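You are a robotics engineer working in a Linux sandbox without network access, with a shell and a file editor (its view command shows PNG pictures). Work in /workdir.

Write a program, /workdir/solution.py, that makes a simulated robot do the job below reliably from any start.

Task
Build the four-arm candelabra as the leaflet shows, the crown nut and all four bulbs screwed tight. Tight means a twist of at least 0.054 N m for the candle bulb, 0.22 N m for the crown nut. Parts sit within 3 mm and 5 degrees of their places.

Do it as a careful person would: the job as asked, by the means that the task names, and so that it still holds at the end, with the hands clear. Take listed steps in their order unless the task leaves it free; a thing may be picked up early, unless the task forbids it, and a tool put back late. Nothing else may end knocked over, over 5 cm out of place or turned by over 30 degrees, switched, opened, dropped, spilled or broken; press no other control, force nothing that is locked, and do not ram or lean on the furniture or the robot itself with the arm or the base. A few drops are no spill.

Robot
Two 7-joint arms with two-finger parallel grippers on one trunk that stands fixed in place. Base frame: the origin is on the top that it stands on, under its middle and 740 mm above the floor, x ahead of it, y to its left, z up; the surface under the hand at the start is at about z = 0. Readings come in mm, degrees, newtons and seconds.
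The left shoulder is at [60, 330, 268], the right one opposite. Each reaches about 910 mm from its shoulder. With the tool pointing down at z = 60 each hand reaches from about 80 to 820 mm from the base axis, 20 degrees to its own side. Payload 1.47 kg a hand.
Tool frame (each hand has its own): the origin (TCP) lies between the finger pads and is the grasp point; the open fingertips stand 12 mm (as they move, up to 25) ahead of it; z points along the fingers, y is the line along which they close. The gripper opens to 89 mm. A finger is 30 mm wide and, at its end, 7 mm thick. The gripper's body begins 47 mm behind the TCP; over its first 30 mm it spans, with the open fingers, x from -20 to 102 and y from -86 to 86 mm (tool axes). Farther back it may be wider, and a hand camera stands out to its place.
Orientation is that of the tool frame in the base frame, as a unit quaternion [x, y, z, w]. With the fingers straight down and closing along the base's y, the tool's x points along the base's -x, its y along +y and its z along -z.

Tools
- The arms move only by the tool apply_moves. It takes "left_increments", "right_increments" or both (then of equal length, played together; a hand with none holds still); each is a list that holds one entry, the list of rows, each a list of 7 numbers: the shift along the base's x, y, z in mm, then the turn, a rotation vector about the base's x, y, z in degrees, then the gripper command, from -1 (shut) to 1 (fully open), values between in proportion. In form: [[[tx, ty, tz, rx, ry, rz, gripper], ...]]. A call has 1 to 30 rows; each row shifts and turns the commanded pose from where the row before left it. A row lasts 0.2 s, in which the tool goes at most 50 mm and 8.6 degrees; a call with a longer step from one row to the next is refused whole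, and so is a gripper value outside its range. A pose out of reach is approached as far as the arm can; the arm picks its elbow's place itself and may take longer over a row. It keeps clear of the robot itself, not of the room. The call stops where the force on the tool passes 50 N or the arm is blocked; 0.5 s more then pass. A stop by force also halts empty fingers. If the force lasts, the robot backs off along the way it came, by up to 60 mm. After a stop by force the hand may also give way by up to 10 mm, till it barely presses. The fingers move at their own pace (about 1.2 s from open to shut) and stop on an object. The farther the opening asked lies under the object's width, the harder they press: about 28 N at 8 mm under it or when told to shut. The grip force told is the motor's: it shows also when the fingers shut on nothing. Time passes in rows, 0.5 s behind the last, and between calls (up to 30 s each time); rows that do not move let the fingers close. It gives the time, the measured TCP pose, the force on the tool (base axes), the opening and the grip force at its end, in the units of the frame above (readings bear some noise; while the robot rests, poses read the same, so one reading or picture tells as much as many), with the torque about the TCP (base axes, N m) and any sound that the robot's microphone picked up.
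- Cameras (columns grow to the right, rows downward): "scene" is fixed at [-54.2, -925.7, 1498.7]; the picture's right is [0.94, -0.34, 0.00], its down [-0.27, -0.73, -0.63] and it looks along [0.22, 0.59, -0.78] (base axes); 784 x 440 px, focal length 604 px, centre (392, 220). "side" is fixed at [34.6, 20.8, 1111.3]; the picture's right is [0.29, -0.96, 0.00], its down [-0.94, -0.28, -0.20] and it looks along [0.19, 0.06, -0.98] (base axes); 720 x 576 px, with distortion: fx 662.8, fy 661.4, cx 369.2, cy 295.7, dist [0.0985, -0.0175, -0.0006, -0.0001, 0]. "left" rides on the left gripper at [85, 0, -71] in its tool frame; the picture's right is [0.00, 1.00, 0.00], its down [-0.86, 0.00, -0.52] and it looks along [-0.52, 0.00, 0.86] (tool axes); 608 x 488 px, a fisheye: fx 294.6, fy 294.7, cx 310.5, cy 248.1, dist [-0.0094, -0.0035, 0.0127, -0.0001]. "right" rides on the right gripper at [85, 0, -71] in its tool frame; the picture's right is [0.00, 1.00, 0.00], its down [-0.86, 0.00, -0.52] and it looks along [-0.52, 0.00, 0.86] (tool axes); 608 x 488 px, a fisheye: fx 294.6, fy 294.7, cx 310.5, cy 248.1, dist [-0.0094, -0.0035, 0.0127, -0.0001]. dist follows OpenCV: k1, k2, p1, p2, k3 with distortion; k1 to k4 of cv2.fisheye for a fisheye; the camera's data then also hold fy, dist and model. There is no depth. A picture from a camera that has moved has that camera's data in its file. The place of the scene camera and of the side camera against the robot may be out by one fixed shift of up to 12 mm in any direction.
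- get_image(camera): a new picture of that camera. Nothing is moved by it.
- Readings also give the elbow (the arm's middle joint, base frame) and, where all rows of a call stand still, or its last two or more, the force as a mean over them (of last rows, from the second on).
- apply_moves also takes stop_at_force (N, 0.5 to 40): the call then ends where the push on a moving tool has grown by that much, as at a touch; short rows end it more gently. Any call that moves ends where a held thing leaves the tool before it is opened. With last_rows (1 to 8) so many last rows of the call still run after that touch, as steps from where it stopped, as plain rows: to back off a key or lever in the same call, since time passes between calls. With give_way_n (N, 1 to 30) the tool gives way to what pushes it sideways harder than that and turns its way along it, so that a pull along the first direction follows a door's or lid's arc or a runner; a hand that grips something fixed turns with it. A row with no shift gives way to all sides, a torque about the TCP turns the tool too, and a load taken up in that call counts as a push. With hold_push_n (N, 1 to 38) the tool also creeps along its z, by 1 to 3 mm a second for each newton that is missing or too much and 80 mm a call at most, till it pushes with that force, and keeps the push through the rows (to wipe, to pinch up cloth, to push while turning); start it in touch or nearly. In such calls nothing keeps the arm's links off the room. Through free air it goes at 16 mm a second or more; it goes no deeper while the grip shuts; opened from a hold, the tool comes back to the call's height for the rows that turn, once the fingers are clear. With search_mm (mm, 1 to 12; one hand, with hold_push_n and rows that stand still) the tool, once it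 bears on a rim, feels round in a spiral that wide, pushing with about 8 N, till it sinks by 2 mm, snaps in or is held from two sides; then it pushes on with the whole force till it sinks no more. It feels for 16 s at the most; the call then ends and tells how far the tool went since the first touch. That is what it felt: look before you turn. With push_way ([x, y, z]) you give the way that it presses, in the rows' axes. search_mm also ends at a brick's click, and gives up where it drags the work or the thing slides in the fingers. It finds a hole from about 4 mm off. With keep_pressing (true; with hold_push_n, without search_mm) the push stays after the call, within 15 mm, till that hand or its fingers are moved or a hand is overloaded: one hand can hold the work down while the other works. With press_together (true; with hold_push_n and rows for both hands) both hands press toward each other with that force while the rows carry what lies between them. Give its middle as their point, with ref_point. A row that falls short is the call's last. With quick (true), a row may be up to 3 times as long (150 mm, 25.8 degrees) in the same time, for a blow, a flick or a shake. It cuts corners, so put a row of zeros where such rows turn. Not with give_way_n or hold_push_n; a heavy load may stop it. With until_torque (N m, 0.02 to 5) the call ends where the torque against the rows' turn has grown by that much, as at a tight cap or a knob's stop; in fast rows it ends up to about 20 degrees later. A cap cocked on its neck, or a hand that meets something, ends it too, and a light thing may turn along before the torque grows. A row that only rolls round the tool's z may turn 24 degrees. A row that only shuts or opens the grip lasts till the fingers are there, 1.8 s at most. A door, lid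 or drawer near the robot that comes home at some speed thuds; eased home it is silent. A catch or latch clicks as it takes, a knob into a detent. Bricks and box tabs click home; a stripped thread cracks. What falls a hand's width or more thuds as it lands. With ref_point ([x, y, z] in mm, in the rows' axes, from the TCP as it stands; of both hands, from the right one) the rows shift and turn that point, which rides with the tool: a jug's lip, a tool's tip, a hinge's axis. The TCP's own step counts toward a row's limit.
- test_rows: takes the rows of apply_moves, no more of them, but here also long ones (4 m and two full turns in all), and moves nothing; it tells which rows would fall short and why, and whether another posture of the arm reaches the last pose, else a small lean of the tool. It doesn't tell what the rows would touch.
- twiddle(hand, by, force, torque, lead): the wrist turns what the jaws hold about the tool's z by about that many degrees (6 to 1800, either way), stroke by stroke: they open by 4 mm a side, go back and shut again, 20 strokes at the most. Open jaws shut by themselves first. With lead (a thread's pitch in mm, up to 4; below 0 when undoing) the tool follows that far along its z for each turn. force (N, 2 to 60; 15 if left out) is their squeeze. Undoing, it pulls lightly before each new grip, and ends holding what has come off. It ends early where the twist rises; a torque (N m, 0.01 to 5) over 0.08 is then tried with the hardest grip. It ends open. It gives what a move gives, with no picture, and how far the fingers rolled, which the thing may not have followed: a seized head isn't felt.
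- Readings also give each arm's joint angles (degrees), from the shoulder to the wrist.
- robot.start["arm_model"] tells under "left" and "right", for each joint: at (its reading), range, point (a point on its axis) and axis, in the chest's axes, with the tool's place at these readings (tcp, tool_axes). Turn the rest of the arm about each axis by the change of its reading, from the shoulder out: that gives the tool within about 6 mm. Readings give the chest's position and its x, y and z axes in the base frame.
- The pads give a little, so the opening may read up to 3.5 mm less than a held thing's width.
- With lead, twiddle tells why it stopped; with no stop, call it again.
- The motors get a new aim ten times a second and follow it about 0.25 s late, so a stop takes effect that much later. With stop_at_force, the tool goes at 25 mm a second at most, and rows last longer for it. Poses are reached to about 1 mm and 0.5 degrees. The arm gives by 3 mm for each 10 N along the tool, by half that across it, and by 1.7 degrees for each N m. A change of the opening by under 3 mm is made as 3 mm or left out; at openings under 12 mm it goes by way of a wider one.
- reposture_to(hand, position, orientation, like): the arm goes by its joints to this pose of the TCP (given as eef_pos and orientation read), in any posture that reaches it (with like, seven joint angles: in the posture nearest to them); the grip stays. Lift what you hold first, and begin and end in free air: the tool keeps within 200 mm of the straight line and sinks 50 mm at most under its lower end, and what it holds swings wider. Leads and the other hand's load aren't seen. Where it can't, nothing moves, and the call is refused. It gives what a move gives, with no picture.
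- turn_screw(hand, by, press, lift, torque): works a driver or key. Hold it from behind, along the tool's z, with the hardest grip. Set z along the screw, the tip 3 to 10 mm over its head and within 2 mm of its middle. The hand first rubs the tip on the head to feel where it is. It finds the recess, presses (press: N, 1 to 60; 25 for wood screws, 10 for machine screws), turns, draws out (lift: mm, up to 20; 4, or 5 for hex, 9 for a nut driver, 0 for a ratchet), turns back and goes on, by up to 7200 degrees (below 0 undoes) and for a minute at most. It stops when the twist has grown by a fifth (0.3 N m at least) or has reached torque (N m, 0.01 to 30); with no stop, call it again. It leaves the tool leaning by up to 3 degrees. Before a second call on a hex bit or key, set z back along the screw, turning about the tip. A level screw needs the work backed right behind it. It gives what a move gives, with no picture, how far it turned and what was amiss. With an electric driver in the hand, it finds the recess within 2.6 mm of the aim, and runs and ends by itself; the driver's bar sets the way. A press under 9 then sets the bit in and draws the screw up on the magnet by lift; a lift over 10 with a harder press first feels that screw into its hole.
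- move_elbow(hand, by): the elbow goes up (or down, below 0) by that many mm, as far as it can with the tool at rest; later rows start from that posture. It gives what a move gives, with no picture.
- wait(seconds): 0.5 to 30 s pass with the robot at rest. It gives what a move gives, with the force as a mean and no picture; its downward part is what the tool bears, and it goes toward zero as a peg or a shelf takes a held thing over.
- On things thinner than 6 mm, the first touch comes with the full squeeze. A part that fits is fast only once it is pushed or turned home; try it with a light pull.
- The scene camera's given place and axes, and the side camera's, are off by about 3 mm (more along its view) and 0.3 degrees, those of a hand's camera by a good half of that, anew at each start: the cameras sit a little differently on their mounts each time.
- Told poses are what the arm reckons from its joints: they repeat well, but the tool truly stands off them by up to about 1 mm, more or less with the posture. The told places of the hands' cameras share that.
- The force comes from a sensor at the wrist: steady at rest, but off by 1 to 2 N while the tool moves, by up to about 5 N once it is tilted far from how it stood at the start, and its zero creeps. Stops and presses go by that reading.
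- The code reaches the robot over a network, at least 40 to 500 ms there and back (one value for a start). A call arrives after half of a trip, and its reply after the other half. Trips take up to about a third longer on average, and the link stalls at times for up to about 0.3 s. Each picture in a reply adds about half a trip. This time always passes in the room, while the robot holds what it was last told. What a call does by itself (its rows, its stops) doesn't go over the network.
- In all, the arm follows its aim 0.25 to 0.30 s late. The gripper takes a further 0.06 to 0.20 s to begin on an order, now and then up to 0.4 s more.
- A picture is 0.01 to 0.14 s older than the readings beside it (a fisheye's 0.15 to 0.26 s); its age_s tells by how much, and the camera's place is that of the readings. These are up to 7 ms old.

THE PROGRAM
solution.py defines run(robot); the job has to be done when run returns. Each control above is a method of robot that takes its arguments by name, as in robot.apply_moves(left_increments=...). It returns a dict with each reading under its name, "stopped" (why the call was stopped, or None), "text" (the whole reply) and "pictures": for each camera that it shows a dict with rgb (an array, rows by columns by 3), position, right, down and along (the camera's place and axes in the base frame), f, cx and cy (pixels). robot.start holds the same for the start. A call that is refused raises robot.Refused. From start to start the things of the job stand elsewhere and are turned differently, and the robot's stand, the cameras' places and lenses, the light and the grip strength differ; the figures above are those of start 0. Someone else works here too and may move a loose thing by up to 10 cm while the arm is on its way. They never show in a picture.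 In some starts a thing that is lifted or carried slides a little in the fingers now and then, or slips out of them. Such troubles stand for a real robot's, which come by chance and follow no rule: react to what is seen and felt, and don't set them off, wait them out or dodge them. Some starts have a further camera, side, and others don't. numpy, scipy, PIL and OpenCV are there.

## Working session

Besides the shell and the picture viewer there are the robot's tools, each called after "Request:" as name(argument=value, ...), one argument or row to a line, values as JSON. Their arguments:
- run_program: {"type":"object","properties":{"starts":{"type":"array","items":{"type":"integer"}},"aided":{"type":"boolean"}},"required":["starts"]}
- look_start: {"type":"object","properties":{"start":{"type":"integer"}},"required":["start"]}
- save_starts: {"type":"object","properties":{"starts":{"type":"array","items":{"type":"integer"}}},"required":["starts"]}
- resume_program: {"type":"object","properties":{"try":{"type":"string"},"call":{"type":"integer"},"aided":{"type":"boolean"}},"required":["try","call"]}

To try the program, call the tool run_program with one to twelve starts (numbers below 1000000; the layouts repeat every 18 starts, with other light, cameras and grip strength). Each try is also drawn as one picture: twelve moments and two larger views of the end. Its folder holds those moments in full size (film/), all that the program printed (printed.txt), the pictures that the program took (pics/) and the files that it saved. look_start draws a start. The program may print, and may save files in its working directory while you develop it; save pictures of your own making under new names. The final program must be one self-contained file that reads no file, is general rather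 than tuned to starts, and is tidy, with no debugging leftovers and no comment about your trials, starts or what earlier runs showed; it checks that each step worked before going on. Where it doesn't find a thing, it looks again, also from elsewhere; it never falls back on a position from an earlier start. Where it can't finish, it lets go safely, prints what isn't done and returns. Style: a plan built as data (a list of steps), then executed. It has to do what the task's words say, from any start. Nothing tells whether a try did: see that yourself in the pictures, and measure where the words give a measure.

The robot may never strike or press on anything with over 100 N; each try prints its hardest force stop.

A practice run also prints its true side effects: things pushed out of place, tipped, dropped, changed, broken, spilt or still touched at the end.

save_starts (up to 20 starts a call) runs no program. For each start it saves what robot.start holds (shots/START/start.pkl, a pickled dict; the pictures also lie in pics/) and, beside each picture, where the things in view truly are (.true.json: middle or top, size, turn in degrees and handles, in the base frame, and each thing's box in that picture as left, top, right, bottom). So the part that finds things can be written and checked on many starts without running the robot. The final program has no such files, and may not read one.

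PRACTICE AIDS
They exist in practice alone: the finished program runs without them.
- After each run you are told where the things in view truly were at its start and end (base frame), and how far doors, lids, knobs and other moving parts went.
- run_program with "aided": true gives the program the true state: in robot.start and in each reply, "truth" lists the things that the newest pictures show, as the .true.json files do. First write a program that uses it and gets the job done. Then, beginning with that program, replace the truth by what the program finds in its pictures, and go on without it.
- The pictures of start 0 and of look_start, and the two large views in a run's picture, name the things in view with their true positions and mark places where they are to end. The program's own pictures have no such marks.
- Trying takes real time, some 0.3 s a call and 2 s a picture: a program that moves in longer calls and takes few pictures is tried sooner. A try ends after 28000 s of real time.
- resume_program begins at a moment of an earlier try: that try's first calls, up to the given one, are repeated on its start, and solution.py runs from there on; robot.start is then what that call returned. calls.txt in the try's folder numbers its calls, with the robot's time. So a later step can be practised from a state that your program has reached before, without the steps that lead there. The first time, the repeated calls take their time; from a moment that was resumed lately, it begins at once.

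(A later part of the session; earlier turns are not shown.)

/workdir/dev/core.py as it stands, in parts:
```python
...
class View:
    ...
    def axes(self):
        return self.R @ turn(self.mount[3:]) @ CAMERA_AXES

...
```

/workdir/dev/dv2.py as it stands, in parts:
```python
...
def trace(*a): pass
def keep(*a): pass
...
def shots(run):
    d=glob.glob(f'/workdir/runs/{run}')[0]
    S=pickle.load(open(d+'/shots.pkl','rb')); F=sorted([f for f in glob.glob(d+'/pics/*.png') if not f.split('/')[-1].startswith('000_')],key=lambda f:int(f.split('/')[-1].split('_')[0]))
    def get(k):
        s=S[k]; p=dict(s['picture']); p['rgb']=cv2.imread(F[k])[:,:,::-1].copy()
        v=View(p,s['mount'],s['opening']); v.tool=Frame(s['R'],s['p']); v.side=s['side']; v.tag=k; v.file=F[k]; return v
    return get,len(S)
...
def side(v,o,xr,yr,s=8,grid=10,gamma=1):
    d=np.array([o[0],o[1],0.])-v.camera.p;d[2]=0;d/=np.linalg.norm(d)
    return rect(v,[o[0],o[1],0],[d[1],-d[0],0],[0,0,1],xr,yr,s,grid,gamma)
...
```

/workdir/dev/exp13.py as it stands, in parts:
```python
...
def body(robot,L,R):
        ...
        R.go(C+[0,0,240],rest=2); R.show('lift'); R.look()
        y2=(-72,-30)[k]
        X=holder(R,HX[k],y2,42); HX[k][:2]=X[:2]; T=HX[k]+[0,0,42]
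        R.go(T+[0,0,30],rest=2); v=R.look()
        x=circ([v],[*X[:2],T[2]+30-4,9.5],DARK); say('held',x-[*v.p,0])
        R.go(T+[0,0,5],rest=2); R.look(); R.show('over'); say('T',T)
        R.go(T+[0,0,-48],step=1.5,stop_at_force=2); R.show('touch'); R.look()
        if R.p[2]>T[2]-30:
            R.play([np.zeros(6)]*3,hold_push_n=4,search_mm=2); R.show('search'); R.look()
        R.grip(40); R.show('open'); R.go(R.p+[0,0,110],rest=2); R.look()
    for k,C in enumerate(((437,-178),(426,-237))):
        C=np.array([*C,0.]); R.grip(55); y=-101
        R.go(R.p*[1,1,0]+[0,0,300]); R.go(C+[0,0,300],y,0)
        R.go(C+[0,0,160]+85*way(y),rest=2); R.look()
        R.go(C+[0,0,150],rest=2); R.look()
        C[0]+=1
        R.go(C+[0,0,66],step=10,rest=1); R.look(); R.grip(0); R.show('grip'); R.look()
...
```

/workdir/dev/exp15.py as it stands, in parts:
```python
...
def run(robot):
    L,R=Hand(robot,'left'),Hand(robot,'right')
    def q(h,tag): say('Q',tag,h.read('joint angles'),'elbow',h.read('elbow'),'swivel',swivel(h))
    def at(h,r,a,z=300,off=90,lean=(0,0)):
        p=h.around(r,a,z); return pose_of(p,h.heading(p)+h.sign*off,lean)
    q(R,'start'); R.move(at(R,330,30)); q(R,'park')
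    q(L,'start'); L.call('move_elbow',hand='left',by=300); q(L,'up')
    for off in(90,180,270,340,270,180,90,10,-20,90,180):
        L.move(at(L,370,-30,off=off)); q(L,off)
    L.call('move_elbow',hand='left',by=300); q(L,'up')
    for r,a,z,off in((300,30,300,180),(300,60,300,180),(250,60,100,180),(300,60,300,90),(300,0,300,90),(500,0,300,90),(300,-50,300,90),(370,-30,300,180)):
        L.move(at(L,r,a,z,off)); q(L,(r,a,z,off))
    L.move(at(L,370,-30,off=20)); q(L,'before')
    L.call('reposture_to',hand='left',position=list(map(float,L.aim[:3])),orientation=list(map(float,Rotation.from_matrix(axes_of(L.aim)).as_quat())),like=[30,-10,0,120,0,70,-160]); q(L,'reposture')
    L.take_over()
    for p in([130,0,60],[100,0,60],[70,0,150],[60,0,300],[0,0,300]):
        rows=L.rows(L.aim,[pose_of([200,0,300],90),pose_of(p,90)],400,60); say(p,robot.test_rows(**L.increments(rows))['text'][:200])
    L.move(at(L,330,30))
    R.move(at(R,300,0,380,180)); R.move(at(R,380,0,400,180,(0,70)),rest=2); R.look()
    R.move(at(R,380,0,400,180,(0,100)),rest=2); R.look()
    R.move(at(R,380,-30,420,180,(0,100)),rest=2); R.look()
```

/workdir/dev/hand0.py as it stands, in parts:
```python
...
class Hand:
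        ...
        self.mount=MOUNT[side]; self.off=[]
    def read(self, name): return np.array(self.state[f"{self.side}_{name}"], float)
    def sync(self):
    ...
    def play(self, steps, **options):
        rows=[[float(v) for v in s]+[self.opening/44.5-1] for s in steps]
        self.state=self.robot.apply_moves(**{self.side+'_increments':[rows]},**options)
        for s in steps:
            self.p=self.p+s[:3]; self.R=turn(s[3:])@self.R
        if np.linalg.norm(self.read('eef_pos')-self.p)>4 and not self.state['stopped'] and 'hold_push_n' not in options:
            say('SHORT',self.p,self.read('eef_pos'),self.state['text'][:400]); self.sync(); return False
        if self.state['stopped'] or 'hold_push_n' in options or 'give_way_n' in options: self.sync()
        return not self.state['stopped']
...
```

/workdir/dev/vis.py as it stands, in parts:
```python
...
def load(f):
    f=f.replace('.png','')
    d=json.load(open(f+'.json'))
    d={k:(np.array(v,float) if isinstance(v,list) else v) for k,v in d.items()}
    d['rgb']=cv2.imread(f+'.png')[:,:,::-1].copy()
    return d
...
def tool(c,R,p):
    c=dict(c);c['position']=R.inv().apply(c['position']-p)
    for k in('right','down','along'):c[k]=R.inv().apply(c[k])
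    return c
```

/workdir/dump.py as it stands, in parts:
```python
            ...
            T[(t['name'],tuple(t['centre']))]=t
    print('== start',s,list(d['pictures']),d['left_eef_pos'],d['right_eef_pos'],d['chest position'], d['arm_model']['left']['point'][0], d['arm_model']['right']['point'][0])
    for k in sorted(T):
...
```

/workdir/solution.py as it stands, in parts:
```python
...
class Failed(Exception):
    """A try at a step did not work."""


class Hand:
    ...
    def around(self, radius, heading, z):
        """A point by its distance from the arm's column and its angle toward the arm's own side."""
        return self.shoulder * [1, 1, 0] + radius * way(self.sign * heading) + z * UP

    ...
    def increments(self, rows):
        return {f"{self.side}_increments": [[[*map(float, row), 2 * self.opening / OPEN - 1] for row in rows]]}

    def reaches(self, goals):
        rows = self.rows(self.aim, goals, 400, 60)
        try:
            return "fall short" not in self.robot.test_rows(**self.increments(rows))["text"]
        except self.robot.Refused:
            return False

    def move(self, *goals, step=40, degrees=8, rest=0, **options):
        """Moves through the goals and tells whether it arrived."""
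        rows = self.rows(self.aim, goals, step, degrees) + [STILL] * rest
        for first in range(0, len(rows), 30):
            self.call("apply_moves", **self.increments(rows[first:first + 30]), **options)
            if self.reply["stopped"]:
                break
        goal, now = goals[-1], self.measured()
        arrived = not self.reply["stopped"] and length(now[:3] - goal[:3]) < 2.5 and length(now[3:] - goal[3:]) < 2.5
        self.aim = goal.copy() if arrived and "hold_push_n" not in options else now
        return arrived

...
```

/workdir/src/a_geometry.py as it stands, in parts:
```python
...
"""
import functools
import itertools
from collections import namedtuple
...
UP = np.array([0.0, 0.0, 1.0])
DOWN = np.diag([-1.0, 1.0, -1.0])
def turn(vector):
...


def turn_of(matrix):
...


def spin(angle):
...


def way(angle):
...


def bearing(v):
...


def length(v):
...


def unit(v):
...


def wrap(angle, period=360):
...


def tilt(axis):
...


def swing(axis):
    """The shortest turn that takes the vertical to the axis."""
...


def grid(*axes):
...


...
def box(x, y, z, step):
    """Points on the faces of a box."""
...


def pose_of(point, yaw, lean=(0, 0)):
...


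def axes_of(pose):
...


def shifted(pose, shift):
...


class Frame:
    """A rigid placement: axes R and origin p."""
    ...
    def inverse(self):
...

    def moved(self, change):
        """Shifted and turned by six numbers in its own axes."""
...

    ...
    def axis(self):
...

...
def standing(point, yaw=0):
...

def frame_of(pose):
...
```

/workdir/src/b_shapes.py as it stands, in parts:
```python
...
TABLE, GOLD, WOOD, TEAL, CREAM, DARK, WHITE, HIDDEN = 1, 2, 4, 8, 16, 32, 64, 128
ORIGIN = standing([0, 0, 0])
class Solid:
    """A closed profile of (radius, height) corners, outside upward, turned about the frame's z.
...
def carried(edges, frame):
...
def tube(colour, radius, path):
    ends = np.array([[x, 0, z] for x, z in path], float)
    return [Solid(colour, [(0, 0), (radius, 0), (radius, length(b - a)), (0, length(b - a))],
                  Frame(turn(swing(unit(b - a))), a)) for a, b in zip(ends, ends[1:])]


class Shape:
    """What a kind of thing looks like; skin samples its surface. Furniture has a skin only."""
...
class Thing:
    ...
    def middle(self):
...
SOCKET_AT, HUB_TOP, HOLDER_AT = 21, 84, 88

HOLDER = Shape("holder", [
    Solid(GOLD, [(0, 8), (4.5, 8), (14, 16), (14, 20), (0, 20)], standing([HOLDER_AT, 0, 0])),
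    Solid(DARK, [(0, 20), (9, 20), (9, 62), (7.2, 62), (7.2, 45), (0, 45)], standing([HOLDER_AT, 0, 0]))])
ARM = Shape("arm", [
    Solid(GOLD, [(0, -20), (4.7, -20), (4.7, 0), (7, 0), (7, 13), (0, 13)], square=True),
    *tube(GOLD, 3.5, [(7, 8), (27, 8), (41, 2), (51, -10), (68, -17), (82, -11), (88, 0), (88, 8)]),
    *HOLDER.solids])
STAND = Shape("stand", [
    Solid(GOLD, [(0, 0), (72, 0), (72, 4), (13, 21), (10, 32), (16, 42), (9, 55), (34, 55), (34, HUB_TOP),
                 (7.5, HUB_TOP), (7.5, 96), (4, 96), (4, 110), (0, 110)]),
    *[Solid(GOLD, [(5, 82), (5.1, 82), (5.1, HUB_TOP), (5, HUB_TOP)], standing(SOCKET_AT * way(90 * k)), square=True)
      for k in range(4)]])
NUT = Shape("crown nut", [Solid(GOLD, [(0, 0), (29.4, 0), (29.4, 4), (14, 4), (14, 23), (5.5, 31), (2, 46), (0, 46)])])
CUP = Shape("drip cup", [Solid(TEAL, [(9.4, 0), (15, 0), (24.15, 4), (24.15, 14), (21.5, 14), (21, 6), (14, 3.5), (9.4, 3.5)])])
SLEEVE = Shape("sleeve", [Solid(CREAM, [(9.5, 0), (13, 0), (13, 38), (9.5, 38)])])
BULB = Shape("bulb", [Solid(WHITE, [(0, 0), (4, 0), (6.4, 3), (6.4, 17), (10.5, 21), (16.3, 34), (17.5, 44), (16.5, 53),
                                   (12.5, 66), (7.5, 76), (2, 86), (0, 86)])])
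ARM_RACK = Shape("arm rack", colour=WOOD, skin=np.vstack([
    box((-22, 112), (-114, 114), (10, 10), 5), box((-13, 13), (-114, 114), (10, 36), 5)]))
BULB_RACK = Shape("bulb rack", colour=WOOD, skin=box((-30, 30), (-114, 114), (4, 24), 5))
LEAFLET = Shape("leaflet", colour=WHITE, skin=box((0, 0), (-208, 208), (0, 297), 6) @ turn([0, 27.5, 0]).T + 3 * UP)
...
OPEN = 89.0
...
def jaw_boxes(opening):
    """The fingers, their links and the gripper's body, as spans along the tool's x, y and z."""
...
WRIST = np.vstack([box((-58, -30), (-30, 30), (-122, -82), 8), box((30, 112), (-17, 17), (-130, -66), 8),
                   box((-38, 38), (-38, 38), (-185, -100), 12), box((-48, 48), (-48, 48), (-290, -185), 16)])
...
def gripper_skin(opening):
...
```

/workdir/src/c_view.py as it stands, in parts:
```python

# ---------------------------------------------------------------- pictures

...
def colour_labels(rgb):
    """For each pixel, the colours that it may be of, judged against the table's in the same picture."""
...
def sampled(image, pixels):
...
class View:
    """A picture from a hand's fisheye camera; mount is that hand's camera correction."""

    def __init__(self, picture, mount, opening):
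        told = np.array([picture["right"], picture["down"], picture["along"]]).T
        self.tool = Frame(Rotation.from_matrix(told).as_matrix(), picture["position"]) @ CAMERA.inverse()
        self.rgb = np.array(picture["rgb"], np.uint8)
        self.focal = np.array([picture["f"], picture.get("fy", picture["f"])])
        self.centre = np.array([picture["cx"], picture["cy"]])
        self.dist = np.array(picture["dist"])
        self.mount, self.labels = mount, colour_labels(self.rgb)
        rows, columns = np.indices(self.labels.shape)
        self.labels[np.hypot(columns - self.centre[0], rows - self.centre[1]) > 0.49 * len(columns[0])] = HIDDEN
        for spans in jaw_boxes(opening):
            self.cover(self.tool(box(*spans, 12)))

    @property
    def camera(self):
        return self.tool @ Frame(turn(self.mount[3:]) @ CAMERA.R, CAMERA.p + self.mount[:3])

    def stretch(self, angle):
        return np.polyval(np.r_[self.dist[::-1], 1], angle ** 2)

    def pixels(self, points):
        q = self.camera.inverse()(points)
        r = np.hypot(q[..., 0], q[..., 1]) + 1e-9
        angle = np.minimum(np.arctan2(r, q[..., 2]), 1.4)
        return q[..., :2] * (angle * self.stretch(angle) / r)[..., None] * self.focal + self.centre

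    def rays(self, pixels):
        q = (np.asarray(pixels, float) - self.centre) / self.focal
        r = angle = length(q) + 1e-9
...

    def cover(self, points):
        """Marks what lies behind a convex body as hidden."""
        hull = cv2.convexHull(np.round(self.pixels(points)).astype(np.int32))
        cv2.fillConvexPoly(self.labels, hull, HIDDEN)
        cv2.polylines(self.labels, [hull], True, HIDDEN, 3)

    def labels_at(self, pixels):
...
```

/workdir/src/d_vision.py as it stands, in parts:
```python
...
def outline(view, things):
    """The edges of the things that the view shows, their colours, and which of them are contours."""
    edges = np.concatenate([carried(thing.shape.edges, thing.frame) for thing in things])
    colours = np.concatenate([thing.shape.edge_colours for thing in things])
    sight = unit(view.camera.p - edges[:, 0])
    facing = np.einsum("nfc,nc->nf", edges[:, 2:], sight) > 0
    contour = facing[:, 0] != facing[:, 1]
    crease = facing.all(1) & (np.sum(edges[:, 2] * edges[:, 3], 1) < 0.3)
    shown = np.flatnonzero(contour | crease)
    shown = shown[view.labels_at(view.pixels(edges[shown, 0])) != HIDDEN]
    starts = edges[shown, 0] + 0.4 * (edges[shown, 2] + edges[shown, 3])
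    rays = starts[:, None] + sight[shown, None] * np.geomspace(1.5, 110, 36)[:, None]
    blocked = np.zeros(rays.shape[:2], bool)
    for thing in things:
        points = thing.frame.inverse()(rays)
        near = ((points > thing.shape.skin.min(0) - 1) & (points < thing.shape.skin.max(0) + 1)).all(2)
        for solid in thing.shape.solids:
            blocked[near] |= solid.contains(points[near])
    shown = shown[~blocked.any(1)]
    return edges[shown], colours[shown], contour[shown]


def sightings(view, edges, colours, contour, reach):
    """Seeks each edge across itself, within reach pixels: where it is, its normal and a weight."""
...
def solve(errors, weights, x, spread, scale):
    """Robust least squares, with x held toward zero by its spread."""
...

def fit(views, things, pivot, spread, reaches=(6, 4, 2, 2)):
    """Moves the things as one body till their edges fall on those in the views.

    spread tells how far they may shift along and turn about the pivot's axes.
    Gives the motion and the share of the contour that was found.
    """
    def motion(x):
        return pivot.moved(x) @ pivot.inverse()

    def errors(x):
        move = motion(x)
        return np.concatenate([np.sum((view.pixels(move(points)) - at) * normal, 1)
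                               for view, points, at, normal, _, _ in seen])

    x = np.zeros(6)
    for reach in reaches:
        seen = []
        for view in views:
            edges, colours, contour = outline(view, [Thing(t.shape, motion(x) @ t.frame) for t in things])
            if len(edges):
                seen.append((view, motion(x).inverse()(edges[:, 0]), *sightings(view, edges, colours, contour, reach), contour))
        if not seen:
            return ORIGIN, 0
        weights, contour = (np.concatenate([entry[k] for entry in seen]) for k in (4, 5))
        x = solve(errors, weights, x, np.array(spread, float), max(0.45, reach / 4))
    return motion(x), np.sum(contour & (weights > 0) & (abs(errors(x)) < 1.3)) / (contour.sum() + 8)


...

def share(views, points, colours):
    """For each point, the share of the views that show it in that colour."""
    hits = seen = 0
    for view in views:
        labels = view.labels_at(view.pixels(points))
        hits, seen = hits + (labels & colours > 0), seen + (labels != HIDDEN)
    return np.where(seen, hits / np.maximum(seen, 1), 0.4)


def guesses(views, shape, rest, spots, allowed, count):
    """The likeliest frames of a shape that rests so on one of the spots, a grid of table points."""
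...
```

```bash
cd /workdir && python3 - <<'E'
s=open('src/b_shapes.py').read()
s=s.replace('''    return [Solid(colour, [(0, 0), (radius, 0), (radius, length(b - a)), (0, length(b - a))],
                  Frame(turn(swing(unit(b - a))), a)) for a, b in zip(ends, ends[1:])]''','''    pieces = [Solid(colour, [(0, 0), (radius, 0), (radius, length(b - a)), (0, length(b - a))],
                    Frame(turn(swing(unit(b - a))), a)) for a, b in zip(ends, ends[1:])]
    for piece in pieces:
        piece.edges = piece.edges[abs(piece.edges[:, 1] @ piece.frame.axis) > 0.5][::2]
    return pieces''')
a=s.index("HOLDER = Shape"); b=s.index("STAND = Shape")
s=s[:a]+'''ARM = Shape("arm", [
    Solid(GOLD, [(0, -20), (4.7, -20), (4.7, 0), (7, 0), (7, 13), (0, 13)], square=True),
    *tube(GOLD, 3.5, [(7, 8), (27, 8), (41, 2), (51, -10), (68, -17), (82, -11), (88, 0), (88, 8)]),
    Solid(GOLD, [(0, 8), (4.5, 8), (14, 16), (14, 20), (0, 20)], standing([HOLDER_AT, 0, 0])),
    Solid(DARK, [(7.2, 20), (9.1, 20), (9.1, 62), (7.2, 62)], standing([HOLDER_AT, 0, 0]))])
'''+s[b:]
s=s.replace("[::2]\n","\n")
open('src/b_shapes.py','w').write(s)

s=open('src/d_vision.py').read()
s=s.replace("edges[:, 3], 1) < 0.3)","edges[:, 3], 1) < 0.72)")
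s=s.replace("def fit(views, things, pivot, spread, reaches=(6, 4, 2, 2)):","def fit(views, things, pivot, spread, reaches=(6, 4, 2, 2), within=np.inf):")
s=s.replace("spread tells how far they may shift along and turn about the pivot's axes.","spread tells how far they may shift along and turn about the pivot's axes; only edges within\n    that distance of the pivot count.")
s=s.replace('''            if len(edges):
                seen.append((view, motion(x).inverse()(edges[:, 0]), *sightings(view, edges, colours, contour, reach), contour))''','''            near = length(edges[:, 0] - pivot.p) < within
            if near.any():
                seen.append((view, motion(x).inverse()(edges[near, 0]),
                             *sightings(view, edges[near], colours[near], contour[near], reach), contour[near]))''')
s+='''

def finger_edges():
    """The sharp edges of the open fingers that a hand's own camera sees."""
    lines = [([16.5, 51.1, -3.9], [16.5, 51.1, 7.1], [0, 1, 0]), ([16.5, 47.1, 9.1], [16.5, 49.8, 9.1], [0, 0, 1]),
             ([-10, 44.4, 10.5], [10, 44.4, 10.5], [0, 0, 1]), ([-14.1, 44.4, -19.5], [-14.1, 44.4, 5.5], [0, -1, 0])]
    edges = np.array([[point, unit(np.subtract(b, a)), outward, outward]
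                      for a, b, outward in lines for point in np.linspace(a, b, 10)])
    return np.concatenate([edges, edges * [1, -1, 1]])


def calibrate(views, mount, stand):
    """Corrects a camera's mount, and the stand's frame, by the fingers and the stand in that camera's views."""
    bare = [copy.copy(view) for view in views]
    for view in bare:
        view.labels = colour_labels(view.rgb)
    fingers = finger_edges()

    def errors(x):
        mount[:] = x[:6]
        return np.concatenate([np.sum((view.pixels((holder or stand.moved(x[6:]))(points)) - at) * normal, 1)
                               for view, holder, points, at, normal, _ in seen])

    x = np.zeros(12)
    for reach in (10, 10, 6, 3, 2, 2):
        seen, frame = [], stand.moved(x[6:])
        for view, own in zip(views, bare):
            edges, colours, contour = outline(view, [Thing(STAND, frame)])
            seen.append((view, None, frame.inverse()(edges[:, 0]), *sightings(view, edges, colours, contour, reach)))
            seen.append((view, view.tool, fingers[:, 0], *sightings(
                own, carried(fingers, view.tool), np.full(len(fingers), DARK), np.ones(len(fingers), bool), reach)))
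        weights = np.concatenate([entry[-1] for entry in seen])
        x = solve(errors, weights, x, np.array([2, 2, 2, 0.3, 0.3, 0.3, 5, 5, 1, 0, 0, 5]), max(0.45, reach / 4))
        found = np.mean((weights > 0) & (abs(errors(x)) < 1.3))
    return stand.moved(x[6:]), found


def socket_yaw(views, stand):
    """The turn of the stand, within a quarter turn about its present one, at which its sockets look darkest."""
    yaws, light = stand.yaw + np.arange(-45, 45), 0
    for view in views:
        hub = stand.moved([0, 0, HUB_TOP, 0, 0, 0])
        hub = fit([view], [Thing(STAND, stand)], hub, [4, 4, 0, 0, 0, 0], (10, 6, 3))[0] @ hub
        points = hub.p + (SOCKET_AT * way(yaws[:, None] + [0, 90, 180, 270]))[:, :, None] + 2.5 * way(np.arange(6) * 60)
        pixels = view.pixels(points.reshape(len(yaws), -1, 3))
        if (view.labels_at(pixels) != HIDDEN).all():
            light = light + np.log(sampled(view.rgb[..., 1], pixels) + 5.0).mean(1)
    return yaws[np.argmin(ndimage.uniform_filter1d(light + 0.0 * yaws, 15, mode="wrap"))]
'''
open('src/d_vision.py','w').write(s)

s=open('src/a_geometry.py').read()
s=s.replace("import functools\nimport itertools","import copy\nimport functools\nimport heapq\nimport itertools")
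s+='''

def pose_near(frame, yaw):
    """A tool frame as the pose whose yaw is nearest to the one given."""
    level = frame.R @ DOWN
    lean = swing(level[:, 2])
    own = bearing((turn(-lean) @ level)[:, 0])
    return pose_of(frame.p, yaw + wrap(own - yaw), spin(-own) @ lean)


def backed(pose, distance):
    """The pose drawn back along the tool."""
    return shifted(pose, -distance * axes_of(pose)[:, 2])


def between(poses, step, degrees):
    """The poses from the first on through the others, no farther apart than the step and the degrees."""
    for a, b in zip(poses, poses[1:]):
        turned = abs(b[3] - a[3]) + length(b[4:] - a[4:])
        yield from np.linspace(a, b, 1 + int(np.ceil(max(length(b[:3] - a[:3]) / step, turned / degrees, 1))))[1:]


def cheapest_first(options, surcharge):
    """Gives (cost, option) pairs in the order of cost plus a surcharge that is worked out only when needed."""
    heap = [(cost, number, False, option) for number, (cost, option) in enumerate(options) if cost < np.inf]
    heapq.heapify(heap)
    while heap:
        cost, number, full, option = heapq.heappop(heap)
        if full:
            yield cost, option
        elif (extra := surcharge(option)) < np.inf:
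            heapq.heappush(heap, (cost + extra, number, True, option))
'''
open('src/a_geometry.py','w').write(s)

s=open('src/c_view.py').read()
s=s.replace('''    """A picture from a hand's fisheye camera; mount is that hand's camera correction."""

    def __init__(self, picture, mount, opening):''','''    """A picture with its camera. A hand's camera comes with its mount's correction and the gripper's opening."""

    def __init__(self, picture, mount=np.zeros(6), opening=None):''')
a=s.index('        self.dist = np'); b=s.index("    @property\n    def camera")
s=s[:a]+'''        self.fisheye, self.dist = picture.get("model") == "fisheye", picture.get("dist", [0])
        self.mount, self.labels = mount, colour_labels(self.rgb)
        if opening is not None:
            rows, columns = np.indices(self.labels.shape)
            self.labels[np.hypot(columns - self.centre[0], rows - self.centre[1]) > 0.49 * len(columns[0])] = HIDDEN
            for spans in jaw_boxes(opening):
                self.cover(self.tool(box(*spans, 12)))

'''+s[b:]
a=s.index("    def stretch"); b=s.index("    def cover")
s=s[:a]+'''    def pixels(self, points):
        q = self.camera.inverse()(points)
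        r = np.hypot(q[..., 0], q[..., 1]) + 1e-9
        angle = np.minimum(np.arctan2(r, q[..., 2]), 1.4)
        out = angle * np.polyval([*self.dist[::-1], 1], angle ** 2) if self.fisheye else np.tan(angle)
        return q[..., :2] * (out / r)[..., None] * self.focal + self.centre

'''+s[b:]
open('src/c_view.py','w').write(s)
E
cat > src/e_hand.py <<'E'


# ---------------------------------------------------------------- hands

STILL = np.zeros(6)
WRIST_BACK, WRIST_ASIDE, ARM_LENGTH = 247, 76, 630
MID_WIND = 165


class Failed(Exception):
    """A try at a step did not work."""


class Hand:
    """One arm with its gripper and camera. aim is the pose last commanded, held a thing in the tool's frame."""

    def __init__(self, robot, side):
        self.robot, self.side = robot, side
        self.sign = 1 if side == "left" else -1
        self.shoulder = np.array(robot.start["chest position"]) + [60, 330 * self.sign, 0]
        self.mount, self.offsets, self.held, self.parked = np.zeros(6), [], None, False
        self.call("wait", seconds=0.5)
        self.aim, self.opening = self.measured(), min(OPEN, self.width)

    def call(self, control, **arguments):
        try:
            self.reply = getattr(self.robot, control)(**arguments)
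        except self.robot.Refused as refusal:
            raise Failed(f"the {self.side} arm refused: {refusal}")
        trace(self, control, arguments)  #DEV

    def read(self, name):
        return np.array(self.reply[f"{self.side}_{name}"], float)

    @property
    def width(self):
        return float(self.read("width"))

    @property
    def body(self):
        """Points on the gripper and on what it holds, in the tool's frame."""
        return np.vstack([gripper_skin(round(self.width))] + ([self.held.skin] if self.held else []))

    def heading(self, point):
        return bearing(point[:3] - self.shoulder)

    def wind(self, pose):
        """How far the last joint is wound up in the pose: from about -15 to 345 degrees."""
        return self.sign * (pose[3] - self.heading(pose))

    def posed(self, point, wind, lean=0):
        return pose_of(point, self.heading(point) + self.sign * wind, (0, lean))

    def pose_for(self, frame, wind=MID_WIND):
        return pose_near(frame, self.heading(frame.p) + self.sign * wind)

    def around(self, radius, heading, z):
        """A point by its distance from the arm's column and its angle toward the arm's own side."""
        return self.shoulder * [1, 1, 0] + radius * way(self.sign * heading) + z * UP

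    def measured(self):
        frame = Frame(Rotation.from_quat(self.read("orientation")).as_matrix(), self.read("eef_pos"))
        return self.pose_for(frame, self.read("joint angles")[6] + 170)

    def stretch(self, pose):
        """How far the pose needs the end of the forearm from the shoulder."""
        x, y, z = frame_of(pose).inverse()(self.shoulder)
        return np.hypot(np.hypot(x, y) - WRIST_ASIDE, z + WRIST_BACK)

    def strain(self, pose):
        """A cost for poses near the arm's limits; endless beyond them."""
        near, far = length((backed(pose, WRIST_BACK)[:3] - self.shoulder)[:2]), self.stretch(pose)
        if near < 205 or far > ARM_LENGTH:
            return np.inf
        return (max(0, 240 - near) + max(0, far - 590) + max(0, abs(self.wind(pose) - MID_WIND) - 145)) / 20

    def way_over(self, start, goal, z):
        """Poses from above the start to above the goal at that height, within the ring that the arm reaches."""
        count = 2 + int(length(goal[:2] - start[:2]) / 80)
        for pose, wind in zip(np.linspace(start, goal, count), np.linspace(self.wind(start), self.wind(goal), count)):
            pose[2:4] = z, self.heading(pose) + self.sign * wind
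            out = (pose[:3] - self.shoulder) * [1, 1, 0]
            yield shifted(pose, unit(out) * (max(0, 235 - length(out)) - 1.2 * max(0, self.stretch(pose) - 615)))

    def rows(self, goals, step, degrees):
        """Rows from the aim through the goals, rounded as the robot rounds them."""
        rows, at = [], frame_of(self.aim)
        for pose in between([self.aim, *goals], step, degrees):
            row = np.round(np.r_[pose[:3] - at.p, turn_of(axes_of(pose) @ at.R.T)], 1)
            at = Frame(turn(row[3:]) @ at.R, at.p + row[:3])
            rows.append(row)
        return rows

    def increments(self, rows):
        return {f"{self.side}_increments": [[[*map(float, row), 2 * self.opening / OPEN - 1] for row in rows]]}

    def reaches(self, goals):
        try:
            text = self.robot.test_rows(**self.increments(self.rows(goals, 400, 90)))["text"]
        except self.robot.Refused as refusal:
            say("   REFUSED", refusal)  #DEV
            return False
        "fall short" in text and say("   unreachable", self.side, goals[-1], text[:300].replace("\n", " "))  #DEV
        return "fall short" not in text

    def move(self, *goals, step=40, degrees=8, rest=0, **options):
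        """Moves through the goals and tells whether it arrived."""
        rows = self.rows(goals, step, degrees) + [STILL] * rest
        self.parked = False
        for first in range(0, len(rows), 30):
            self.call("apply_moves", **self.increments(rows[first:first + 30]), **options)
            if self.reply["stopped"]:
                break
        goal, now = goals[-1], self.measured()
        arrived = not self.reply["stopped"] and length(now[:3] - goal[:3]) < 3 and length(now[3:] - goal[3:]) < 3
        self.aim = goal.copy() if arrived and "hold_push_n" not in options else now
        if self.held and self.width < HANDLING[self.held.shape].width - 6:
            name, self.held = self.held.shape.name, None
            raise Failed(f"the {name} slipped out of the fingers")
        return arrived

    def go(self, *goals, **options):
        if not self.move(*goals, **options):
            raise Failed(f"the {self.side} hand was held up")

    def grip(self, opening):
        self.opening = min(opening, OPEN)
        self.call("apply_moves", **self.increments([STILL]))

    def look(self):
        picture = self.robot.get_image(camera=self.side)["pictures"][self.side]
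        view = View(picture, self.mount, self.width)
        self.offsets.append(view.tool.p - self.read("eef_pos"))
        view.tool.p -= np.median(self.offsets, axis=0)
        keep(self, view, picture)  #DEV
        return view
E
cat > src/f_cell.py <<'E'


# ---------------------------------------------------------------- the table and what is on it

Handling = namedtuple("Handling", "count grip width floor seat entry thread pitch twist", defaults=(0, 0, 0))
HANDLING = {
    ARM: Handling(4, (8.7, 0, 11.3), 14, 1.3, (SOCKET_AT, 0, HUB_TOP), 20),
    NUT: Handling(1, (0, 0, 16.5), 28, 6.5, (0, 0, 97), 13, 9.3, 1.25, 0.3),
    CUP: Handling(4, (0, 0, 9), 48, 2.5, (SOCKET_AT + HOLDER_AT, 0, 104), 42),
    SLEEVE: Handling(4, (0, 0, 28), 26, 13, (SOCKET_AT + HOLDER_AT, 0, 108), 38),
    BULB: Handling(4, (0, 0, 44), 35, 20, (SOCKET_AT + HOLDER_AT, 0, 130), 16, 7.3, 2.8, 0.08)}


def resting(shape, rotation):
    R = turn(rotation)
    return Frame(R, -UP * (shape.skin @ R.T)[:, 2].min())


RESTS = {ARM: [Frame(turn([0, 2, 0]), 36 * UP)], NUT: [ORIGIN], CUP: [ORIGIN], SLEEVE: [ORIGIN], BULB: [standing(8 * UP)]}
ROBOT = np.vstack([grid(np.arange(0, 360, 8), np.arange(0, top, 8)).reshape(-1, 2) @ np.array([[0, 0, 0], UP])
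                   + radius * way(np.repeat(np.arange(0, 360, 8), len(np.arange(0, top, 8)))) + [x, y, 0]
                   for x, y, radius, top in [(60, 330, 62, 330), (60, -330, 62, 330), (0, 0, 48, 600)]])
SURE = 0.42


class Cell:
    """What is known of the table and the things on it. fitted tells how high each part stands over its seat."""

    def __init__(self, start):
        self.furniture, self.loose, self.stand, self.fitted = [], [], None, {}
        spots = grid(np.arange(-500, 1200, 6.0), np.arange(-1000, 1200, 6.0), [0])[:, :, 0]
        views = [View(start["pictures"][camera]) for camera in ("scene", "left", "right")]
        top = ndimage.binary_opening(share(views, spots, TABLE, 0) > 0, np.ones((5, 5)))
        patches = ndimage.label(top)[0]
        points = spots[patches == 1 + np.argmax(np.bincount(patches[top] - 1))]
        self.table = standing([0, 0, 0], min(np.arange(-75, 75, 0.5), key=lambda yaw: np.ptp(points @ way(yaw))))
        points = self.table.inverse()(points)
        self.far, self.ends = points[:, 0].max(), (points[:, 1].min(), points[:, 1].max())
        self.near = points[:, 0].min()

    def on_table(self, points):
        x, y, _ = np.moveaxis(self.table.inverse()(points), -1, 0)
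        return (x > self.near) & (x < self.far) & (y > self.ends[0]) & (y < self.ends[1])

    def seat(self, shape, place):
        return self.stand @ standing(spin(90 * place) @ HANDLING[shape].seat, 90 * place)

    def candelabra(self):
        if self.stand is None:
            return []
        return [Thing(STAND, self.stand)] + [Thing(shape, standing(height * UP) @ self.seat(shape, place))
                                             for (shape, place), height in self.fitted.items()]

    def things(self):
        return self.furniture + self.candelabra() + self.loose

    def free_places(self, shape):
        return [place for place in range(HANDLING[shape].count) if (shape, place) not in self.fitted]

    def missing(self, shape):
        return len(self.free_places(shape)) - sum(thing.shape is shape for thing in self.loose)

    def spots(self, step, centre=(400, 0, 0), radius=900):
        steps = np.arange(-radius, radius + 1.0, step)
        spots = grid(steps, steps, [0])[:, :, 0] + np.multiply(centre, [1, 1, 0])
        return spots, self.on_table(spots) & (length((spots - centre)[..., :2]) < radius)

    def find_furniture(self, views):
        self.furniture = []
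        for shape, step in ((LEAFLET, 10), (ARM_RACK, 7), (BULB_RACK, 7)):
            spots, allowed = self.spots(step)
            for thing in self.furniture:
                allowed &= length((spots - thing.middle)[..., :2]) > 130
            self.furniture += [Thing(shape, frame) for frame in guesses(views, shape, ORIGIN, spots, allowed, 1)]

    def find_stand(self, views, *area):
        for frame in guesses(views, STAND, ORIGIN, *self.spots(5, *area), 3):
            motion, found = fit(views, [Thing(STAND, frame)], frame, [5, 5, 0, 0, 0, 0], (8, 5, 3, 2))
            if found > 0.35:
                self.stand = standing(motion(frame.p), self.stand.yaw if self.stand else 0)
                return True
        return False

    def measure(self, views, thing):
        """Fits a loose thing to the views and gives the share of its contour that was found."""
        tilting = 0 if abs(thing.frame.axis[2]) > 0.999 and thing.shape not in (ARM, BULB) else 1.5
        pivot = standing(thing.frame.p)
        motion, found = fit(views, [thing], pivot, [4, 4, 0.4, tilting, tilting, 4], (7, 4, 2, 2))
        if found > SURE:
            thing.frame = motion @ thing.frame
        return found

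    def search(self, views, shape, count, *area):
        """Adds up to so many things of that shape that are not known yet to the loose ones, and gives them."""
        spots, allowed = self.spots(4, *area)
        low = np.vstack([ROBOT] + [thing.skin for thing in self.things() if thing.shape in (LEAFLET, STAND)])
        taken = cKDTree(low[(low[:, 2] < 60)][:, :2])
        allowed[allowed] = taken.query(spots[allowed][:, :2], distance_upper_bound=9)[0] > 8
        rated, added = [], []
        for rest in RESTS[shape]:
            for frame in guesses(views, shape, rest, spots, allowed, HANDLING[shape].count + 4):
                thing = Thing(shape, frame)
                rated.append((self.measure(views, thing), thing))
                say("      guess", shape.name, thing.middle, frame.score, rated[-1][0])  #DEV
        for found, thing in sorted(rated, key=lambda entry: -entry[0]):
            if found > SURE and len(added) < count and all(length(thing.middle - t.middle) > 22 for t in self.loose):
                self.loose.append(thing)
                added.append(thing)
        return added

    def obstacles(self, other_hand, without=None):
        points = [thing.skin for thing in self.things() if thing is not without]
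        return cKDTree(np.vstack([ROBOT, frame_of(other_hand.aim)(other_hand.body), *points]))

    def clearance(self, obstacles, body, poses, enough=25):
        """The least room between the body and anything else in these poses, up to what is enough.

        A wall is taken to stand behind the table, with fittings that jut out higher up.
        """
        for pose in poses:
            frame = frame_of(pose)
            wrist = self.table.inverse()(frame(-WRIST_BACK * UP))
            points = frame(body)
            enough = min(enough, frame(WRIST)[:, 2].min(), self.far + 20 - (points @ self.table.R[:, 0]).max(),
                         self.far - 30 - wrist[0] - 0.8 * max(0, wrist[2] - 480))
            if enough < 2:
                break
            enough = min(enough, obstacles.query(points, distance_upper_bound=enough)[0].min())
        return enough
E
python3 - <<'E'
s=open('/workdir/src/d_vision.py').read()
s=s.replace("def share(views, points, colours):","def share(views, points, colours, unseen=0.4):").replace("np.maximum(seen, 1), 0.4)","np.maximum(seen, 1), unseen)")
open('/workdir/src/d_vision.py','w').write(s)
s=open('/workdir/src/f_cell.py').read()
a=s.index("ROBOT = "); b=s.index("SURE =")
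s=s[:a]+'''ROBOT = np.vstack([[x, y, z] + radius * way(np.arange(0, 360, 8))
                   for x, y, radius, top in [(60, 330, 62, 330), (60, -330, 62, 330), (0, 0, 48, 600)]
                   for z in range(0, top, 8)])
'''+s[b:]
open('/workdir/src/f_cell.py','w').write(s)
E
cat > dev/u7.py <<'E'
from dv2 import *
for s in sorted(int(x.split('/')[-1]) for x in glob.glob('shots/*')):
    c=Cell(pickle.load(open(f'shots/{s}/start.pkl','rb'))); say(s,c.table.yaw,c.near,c.far,c.far-c.near,np.array(c.ends))
for s in ('1','14','17'):
    get,n=shots('014_start'+s); c=Cell(pickle.load(open(f'shots/{s}/start.pkl','rb')))
    V=[get(k) for k in range(22)]; M={'left':np.zeros(6),'right':np.zeros(6)}
    for v in V: v.mount=M[v.side]
    S=V[:6]+V[11:17]; t=time.time()
    c.find_furniture(S); c.find_stand(S); say([(x.shape.name,x.frame.p,round(x.frame.yaw)) for x in c.things()],time.time()-t)
    for h,W in (('left',V[6:11]),('right',V[17:22])):
        c.stand=standing(c.stand.p*[1,1,0],socket_yaw(W,c.stand)); y=c.stand.yaw
        c.stand,f=calibrate(W,M[h],c.stand); say(h,M[h],c.stand.p,y,c.stand.yaw,f,time.time()-t)
    T=json.load(open(f'shots/{s}/pics/000_scene.true.json'))['things']; C=np.array([t['centre'] for t in T]); say(T[0]['centre'],T[0]['yaw'])
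    _say=say; say=lambda *a:0
    for sh in HANDLING: c.search(S,sh,HANDLING[sh].count)
    say=_say
    for th in c.loose:
        k=np.argmin(length(C[:,:2]-th.middle[:2])); say('   ',th.shape.name,c.measure(S,th),th.middle,th.middle[:2]-C[k,:2],tilt(th.frame.axis))
    say(time.time()-t)
E
python3 dev/u7.py
```

```text
0 0.0 -68.0 730.0 798.0 [-562.  758.]
1 0.0 -62.0 724.0 786.0 [-658.  638.]
2 0.0 -74.0 730.0 804.0 [-652.  644.]
3 0.5 -107.78 685.6 793.38 [-627.56  694.22]
4 0.0 -122.0 676.0 798.0 [-598.  698.]
5 0.0 -74.0 730.0 804.0 [-652.  644.]
6 0.5 17.64 724.48 706.84 [-555.83  749.48]
7 0.5 -53.26 729.44 782.69 [-658.19  641.17]
8 0.0 -62.0 730.0 792.0 [-556.  752.]
9 0.0 -110.0 682.0 792.0 [-604.  692.]
10 0.5 -65.07 725.7 790.77 [-564.89  745.05]
11 0.0 -62.0 724.0 786.0 [-544.  752.]
12 0.0 -62.0 724.0 786.0 [-652.  644.]
13 0.0 -116.0 676.0 792.0 [-604.  698.]
14 -44.5 -260.75 546.43 807.18 [-235.05 1050.03]
15 0.0 -68.0 724.0 792.0 [-550.  752.]
16 0.0 -116.0 682.0 798.0 [-604.  710.]
17 0.0 -68.0 730.0 798.0 [-652.  656.]
100 0.0 -68.0 724.0 792.0 [-550.  752.]
1001 0.0 -56.0 730.0 786.0 [-550.  752.]
2345 0.0 -50.0 742.0 792.0 [-646.  656.]
31337 0.0 -68.0 724.0 792.0 [-652.  650.]
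77777 0.0 -20.0 724.0 744.0 [-652.  650.]
424242 0.5 -67.09 724.43 791.52 [-568.24  745.1 ]
500003 0.0 -62.0 724.0 786.0 [-652.  644.]
918273 0.5 -109.04 675.23 784.26 [-608.46  696.42]
[('leaflet', array([531.52,  -3.59,   0.  ]), 3), ('arm rack', array([438.8 , 290.09,   0.  ]), 162), ('bulb rack', array([ 424., -291.,    0.]), 171), ('stand', array([332.67, -10.36,   0.  ]), 0)] 11.23
left [ 0.71 -1.65 -3.93 -0.24  0.01 -0.03] [333.34 -13.66  -0.94] -31.0 -31.12 0.77 12.22
right [-0.56 -1.5  -0.29 -0.02 -0.34  0.08] [333.37 -13.    -0.25] -31.12 -30.95 0.78 13.19
[334.0, -14.0, 55.0] -31.0
      guess arm [398.23 332.49  56.08] 0.72 0.64
      guess arm [380.81 274.86  56.37] 0.71 0.68
      guess arm [363.82 217.47  56.21] 0.7 0.69
      guess arm [415.29 389.73  55.72] 0.68 0.61
      guess arm [360.   252.    55.33] 0.37 0.39
      guess arm [360.   324.    55.33] 0.36 0.38
      guess arm [336.   268.    55.33] 0.34 0.36
      guess arm [368.   380.    55.33] 0.29 0.34
      guess crown nut [ 110.04 -100.32   23.29] 0.87 0.83
      guess crown nut [132. -96.  23.] 0.27 0.31
      guess drip cup [148.88 274.24   8.12] 0.84 0.8
      guess drip cup [163.24 139.57   8.13] 0.83 0.81
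      guess drip cup [238.09 183.83   8.1 ] 0.82 0.82
      guess drip cup [247.17 368.54   7.87] 0.82 0.84
      guess drip cup [124. 256.   7.] 0.27 0.17
      guess drip cup [224. 352.   7.] 0.25 0.15
      guess drip cup [216. 168.   7.] 0.24 0.15
      guess drip cup [140. 120.   7.] 0.23 0.17
      guess sleeve [ 343.71 -340.49   19.08] 0.56 0.88
      guess sleeve [ 280.06 -158.33   19.16] 0.49 0.81
      guess sleeve [ 241.5  -282.33   19.02] 0.49 0.82
      guess sleeve [ 199.24 -221.6    19.  ] 0.42 0.81
      guess sleeve [632. -56.  19.] 0.33 0.31
      guess sleeve [ 420. -324.   19.] 0.33 0.21
      guess sleeve [ 84. 348.  19.] 0.32 0.09
      guess sleeve [688.  -8.  19.] 0.32 0.17
      guess bulb [ 440.57 -205.55   51.67] 0.88 0.78
      guess bulb [ 409.24 -382.82   51.33] 0.87 0.76
      guess bulb [ 419.59 -323.6    51.21] 0.83 0.75
      guess bulb [ 430.05 -264.56   51.45] 0.82 0.75
      guess bulb [ 532.7  -179.58   50.82] 0.45 0.43
      guess bulb [ -8. -36.  51.] 0.38 0.23
      guess bulb [-8. 32. 51.] 0.37 0.21
      guess bulb [-52. 352.  51.] 0.36 0.15
    arm 0.68 [363.83 217.5   56.42] [-1.17 -0.5 ] 1.65
    arm 0.68 [380.83 274.86  56.59] [-1.17 -0.14] 1.43
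    arm 0.64 [398.21 332.56  56.33] [-0.79 -0.44] 1.69
    arm 0.61 [415.28 389.73  55.84] [-1.72 -0.27] 1.84
    crown nut 0.83 [ 110.08 -100.31   23.42] [-89.92 121.69] 0.0
    drip cup 0.83 [247.23 368.51   8.39] [-0.77 -0.49] 0.0
    drip cup 0.83 [238.14 183.82   8.71] [-0.86 -0.18] 0.0
    drip cup 0.82 [163.36 139.52   8.79] [-0.64 -0.48] 0.0
    drip cup 0.81 [149.04 274.16   8.77] [-0.96  0.16] 0.0
    sleeve 0.88 [ 343.72 -340.49   19.13] [-0.28  0.51] 0.0
    sleeve 0.83 [ 241.5  -282.31   19.04] [-0.5   0.69] 0.0
    sleeve 0.81 [ 199.27 -221.6    19.  ] [-0.73  0.4 ] 0.0
    sleeve 0.82 [ 280.06 -158.34   19.27] [-0.94  0.66] 0.0
    bulb 0.79 [ 440.54 -205.53   52.  ] [-0.46  0.47] 0.14
    bulb 0.76 [ 409.24 -382.81   51.54] [-10.76 -57.81] 0.06
    bulb 0.76 [ 419.53 -323.57   51.34] [-0.47  1.43] 0.54
    bulb 0.75 [ 430.02 -264.53   51.68] [-0.98  0.47] 0.36
24.22
[('leaflet', array([511.51,  48.49,   0.  ]), -45), ('arm rack', array([617.89, 414.44,   0.  ]), -48), ('bulb rack', array([270., -67.,   0.]), -30), ('stand', array([378.69, 180.92,   0.  ]), 0)] 12.25
left [-0.23 -0.68  0.84 -0.28 -0.08  0.03] [378.81 181.13  -0.98] -25.0 -25.29 0.81 13.23
right [ 0.8   0.05 -1.51 -0.15 -0.13 -0.1 ] [378.17 181.59  -0.91] -25.29 -25.31 0.75 14.24
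[379.0, 181.0, 55.0] -115.0
      guess arm [577.55 326.84  55.63] 0.64 0.67
      guess arm [712.42 446.74  55.09] 0.6 0.59
      guess arm [622.55 367.    55.47] 0.6 0.64
      guess arm [667.5  406.74  55.11] 0.59 0.64
      guess arm [584.   380.    55.33] 0.37 0.39
      guess arm [632.   420.    55.33] 0.34 0.33
      guess arm [684.   436.    55.33] 0.33 0.39
      guess arm [591.26 356.09  55.09] 0.31 0.44
      guess crown nut [145.45 141.51  23.17] 0.91 0.79
      guess crown nut [988. 496.  23.] 0.34 0.04
      guess crown nut [692. 480.  23.] 0.26 0.16
      guess crown nut [168. 148.  23.] 0.25 0.28
      guess drip cup [376.79 439.89   7.3 ] 0.84 0.85
      guess drip cup [428.38 336.69   7.25] 0.84 0.77
      guess drip cup [440.83 479.18   7.28] 0.84 0.84
      guess drip cup [501.96 595.28   7.22] 0.8 0.82
      guess sleeve [186.75  11.14  19.05] 0.49 0.74
      guess sleeve [241.98  96.4   19.  ] 0.48 0.86
      guess sleeve [102.55  53.51  19.02] 0.44 0.81
      guess sleeve [ 77.73 -82.78  19.18] 0.4 0.79
      guess sleeve [604.  -8.  19.] 0.37 0.26
      guess sleeve [564. -32.  19.] 0.36 0.37
      guess sleeve [280. -44.  19.] 0.34 0.26
      guess sleeve [ 220. -144.   19.] 0.34 0.35
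      guess bulb [253.01 -95.99  51.43] 0.89 0.78
      guess bulb [281.88 -43.55  51.5 ] 0.85 0.71
      guess bulb [ 223.89 -148.36   51.33] 0.84 0.77
      guess bulb [311.2    8.7   51.39] 0.82 0.73
      guess bulb [52. 24. 51.] 0.43 0.16
      guess bulb [  8. -36.  51.] 0.42 0.24
      guess bulb [-224.  112.   51.] 0.4 0.1
      guess bulb [-220.    0.   51.] 0.39 0.0
    arm 0.67 [577.55 326.84  55.67] [-0.45  0.84] 1.72
    arm 0.64 [667.51 406.74  55.1 ] [0.51 0.74] 2.34
    arm 0.63 [622.56 366.96  55.5 ] [-0.44  0.96] 1.99
    arm 0.58 [712.4  446.65  54.99] [0.4  0.65] 2.43
    crown nut 0.8 [145.49 141.5   23.3 ] [42.49 88.5 ] 0.0
    drip cup 0.85 [376.78 439.86   7.49] [0.78 0.86] 0.0
    drip cup 0.85 [440.82 479.16   7.45] [0.82 1.16] 0.0
    drip cup 0.82 [501.91 595.22   7.39] [-0.09  1.22] 0.0
    drip cup 0.78 [428.36 336.69   7.4 ] [0.36 0.69] 0.0
    sleeve 0.86 [241.98  96.4   18.99] [-0.02  0.4 ] 0.0
    sleeve 0.81 [102.59  53.52  19.05] [-0.41  0.52] 0.0
    sleeve 0.78 [ 77.78 -82.75  19.33] [-0.22  0.25] 0.0
    sleeve 0.74 [186.71  11.16  19.05] [-0.29  0.16] 0.0
    bulb 0.78 [253.08 -95.91  51.79] [0.08 1.09] 0.84
    bulb 0.77 [ 224.01 -148.29   51.56] [-28.99 -51.29] 0.97
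    bulb 0.72 [311.22   8.74  51.63] [0.22 0.74] 0.36
    bulb 0.71 [281.94 -43.52  51.82] [-0.06  0.48] 0.4
24.34
[('leaflet', array([531.43,   0.  ,   0.  ]), 0), ('arm rack', array([379.06, 273.64,   0.  ]), 3), ('bulb rack', array([ 424., -242.,    0.]), -12), ('stand', array([313.36,  21.95,   0.  ]), 0)] 10.65
left [-1.3  -1.54  0.45 -0.2   0.03 -0.05] [314.23  22.58  -1.28] 15.0 14.4 0.84 11.58
right [-2.16  1.77  3.64 -0.04 -0.16 -0.01] [314.55  22.78  -0.9 ] 14.4 14.28 0.7 12.54
[315.0, 22.0, 55.0] -76.0
      guess arm [416.44 309.4   55.58] 0.73 0.63
      guess arm [421.36 249.79  55.35] 0.7 0.68
      guess arm [411.86 368.96  55.51] 0.7 0.67
      guess arm [426.13 189.76  55.24] 0.67 0.67
      guess arm [380.   208.    55.33] 0.33 0.32
      guess arm [388.   288.    55.33] 0.32 0.37
      guess arm [408.   220.    55.33] 0.3 0.39
      guess arm [412.   280.    55.33] 0.28 0.39
      guess crown nut [ 129.38 -181.78   23.61] 0.9 0.79
      guess crown nut [ 152. -176.   23.] 0.27 0.23
      guess crown nut [404. 300.  23.] 0.2 0.2
      guess crown nut [400. 360.  23.] 0.2 0.19
      guess drip cup [247.53 170.36   7.35] 0.85 0.81
      guess drip cup [257.22 256.47   7.42] 0.82 0.79
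      guess drip cup [145.53 208.7    7.39] 0.8 0.77
      guess drip cup [162.48 409.63   7.46] 0.71 0.76
      guess drip cup [224. 152.   7.] 0.27 0.15
      guess drip cup [120. 192.   7.] 0.26 0.18
      guess drip cup [140. 392.   7.] 0.25 0.15
      guess drip cup [236. 240.   7.] 0.23 0.15
      guess sleeve [ 272.33 -297.75   19.18] 0.49 0.82
      guess sleeve [ 326.75 -298.37   19.15] 0.49 0.8
      guess sleeve [318.36 -99.97  19.06] 0.45 0.81
      guess sleeve [ 219.52 -323.18   19.15] 0.43 0.78
      guess sleeve [  88. -340.   19.] 0.37 0.1
      guess sleeve [ 676. -120.   19.] 0.37 0.16
      guess sleeve [ 696. -144.   19.] 0.33 0.2
      guess sleeve [640. -60.  19.] 0.33 0.3
      guess bulb [ 400.3  -331.13   51.21] 0.87 0.7
      guess bulb [ 440.95 -156.08   51.4 ] 0.86 0.72
      guess bulb [ 414.03 -272.81   51.31] 0.85 0.7
      guess bulb [ 427.52 -214.39   51.31] 0.83 0.73
      guess bulb [ 20. 652.  51.] 0.43 0.27
      guess bulb [ 688. -204.   51.] 0.37 0.22
      guess bulb [-24. 440.  51.] 0.37 0.12
      guess bulb [-12. -32.  51.] 0.37 0.19
    arm 0.68 [421.36 249.78  55.38] [ 0.36 -0.22] 2.06
    arm 0.67 [411.87 368.92  55.59] [-0.13 -0.08] 2.13
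    arm 0.67 [426.12 189.77  55.26] [ 0.12 -0.23] 2.17
    arm 0.64 [416.44 309.38  55.67] [0.44 0.38] 2.14
    crown nut 0.84 [ 129.54 -181.73   23.97] [-90.46 143.27] 0.0
    drip cup 0.82 [247.55 170.36   7.56] [0.55 0.36] 0.0
    drip cup 0.79 [257.24 256.47   7.65] [0.24 0.47] 0.0
    drip cup 0.78 [145.59 208.7    7.63] [-0.41 -0.3 ] 0.0
    drip cup 0.76 [162.53 409.6    7.76] [0.53 0.6 ] 0.0
    sleeve 0.83 [ 272.34 -297.75   19.33] [-0.66  1.25] 0.0
    sleeve 0.8 [318.38 -99.97  19.1 ] [-0.62  0.03] 0.0
    sleeve 0.8 [ 326.73 -298.35   19.28] [-0.27  1.65] 0.0
    sleeve 0.78 [ 219.56 -323.18   19.27] [-0.44  1.82] 0.0
    bulb 0.73 [ 427.55 -214.34   51.48] [-0.45  0.66] 0.54
    bulb 0.73 [ 440.93 -156.06   51.62] [-1.07 -0.06] 0.45
    bulb 0.7 [ 400.37 -331.13   51.34] [-14.63 -58.13] 0.66
    bulb 0.7 [ 414.03 -272.81   51.5 ] [-0.97  0.19] 0.3
23.64
```

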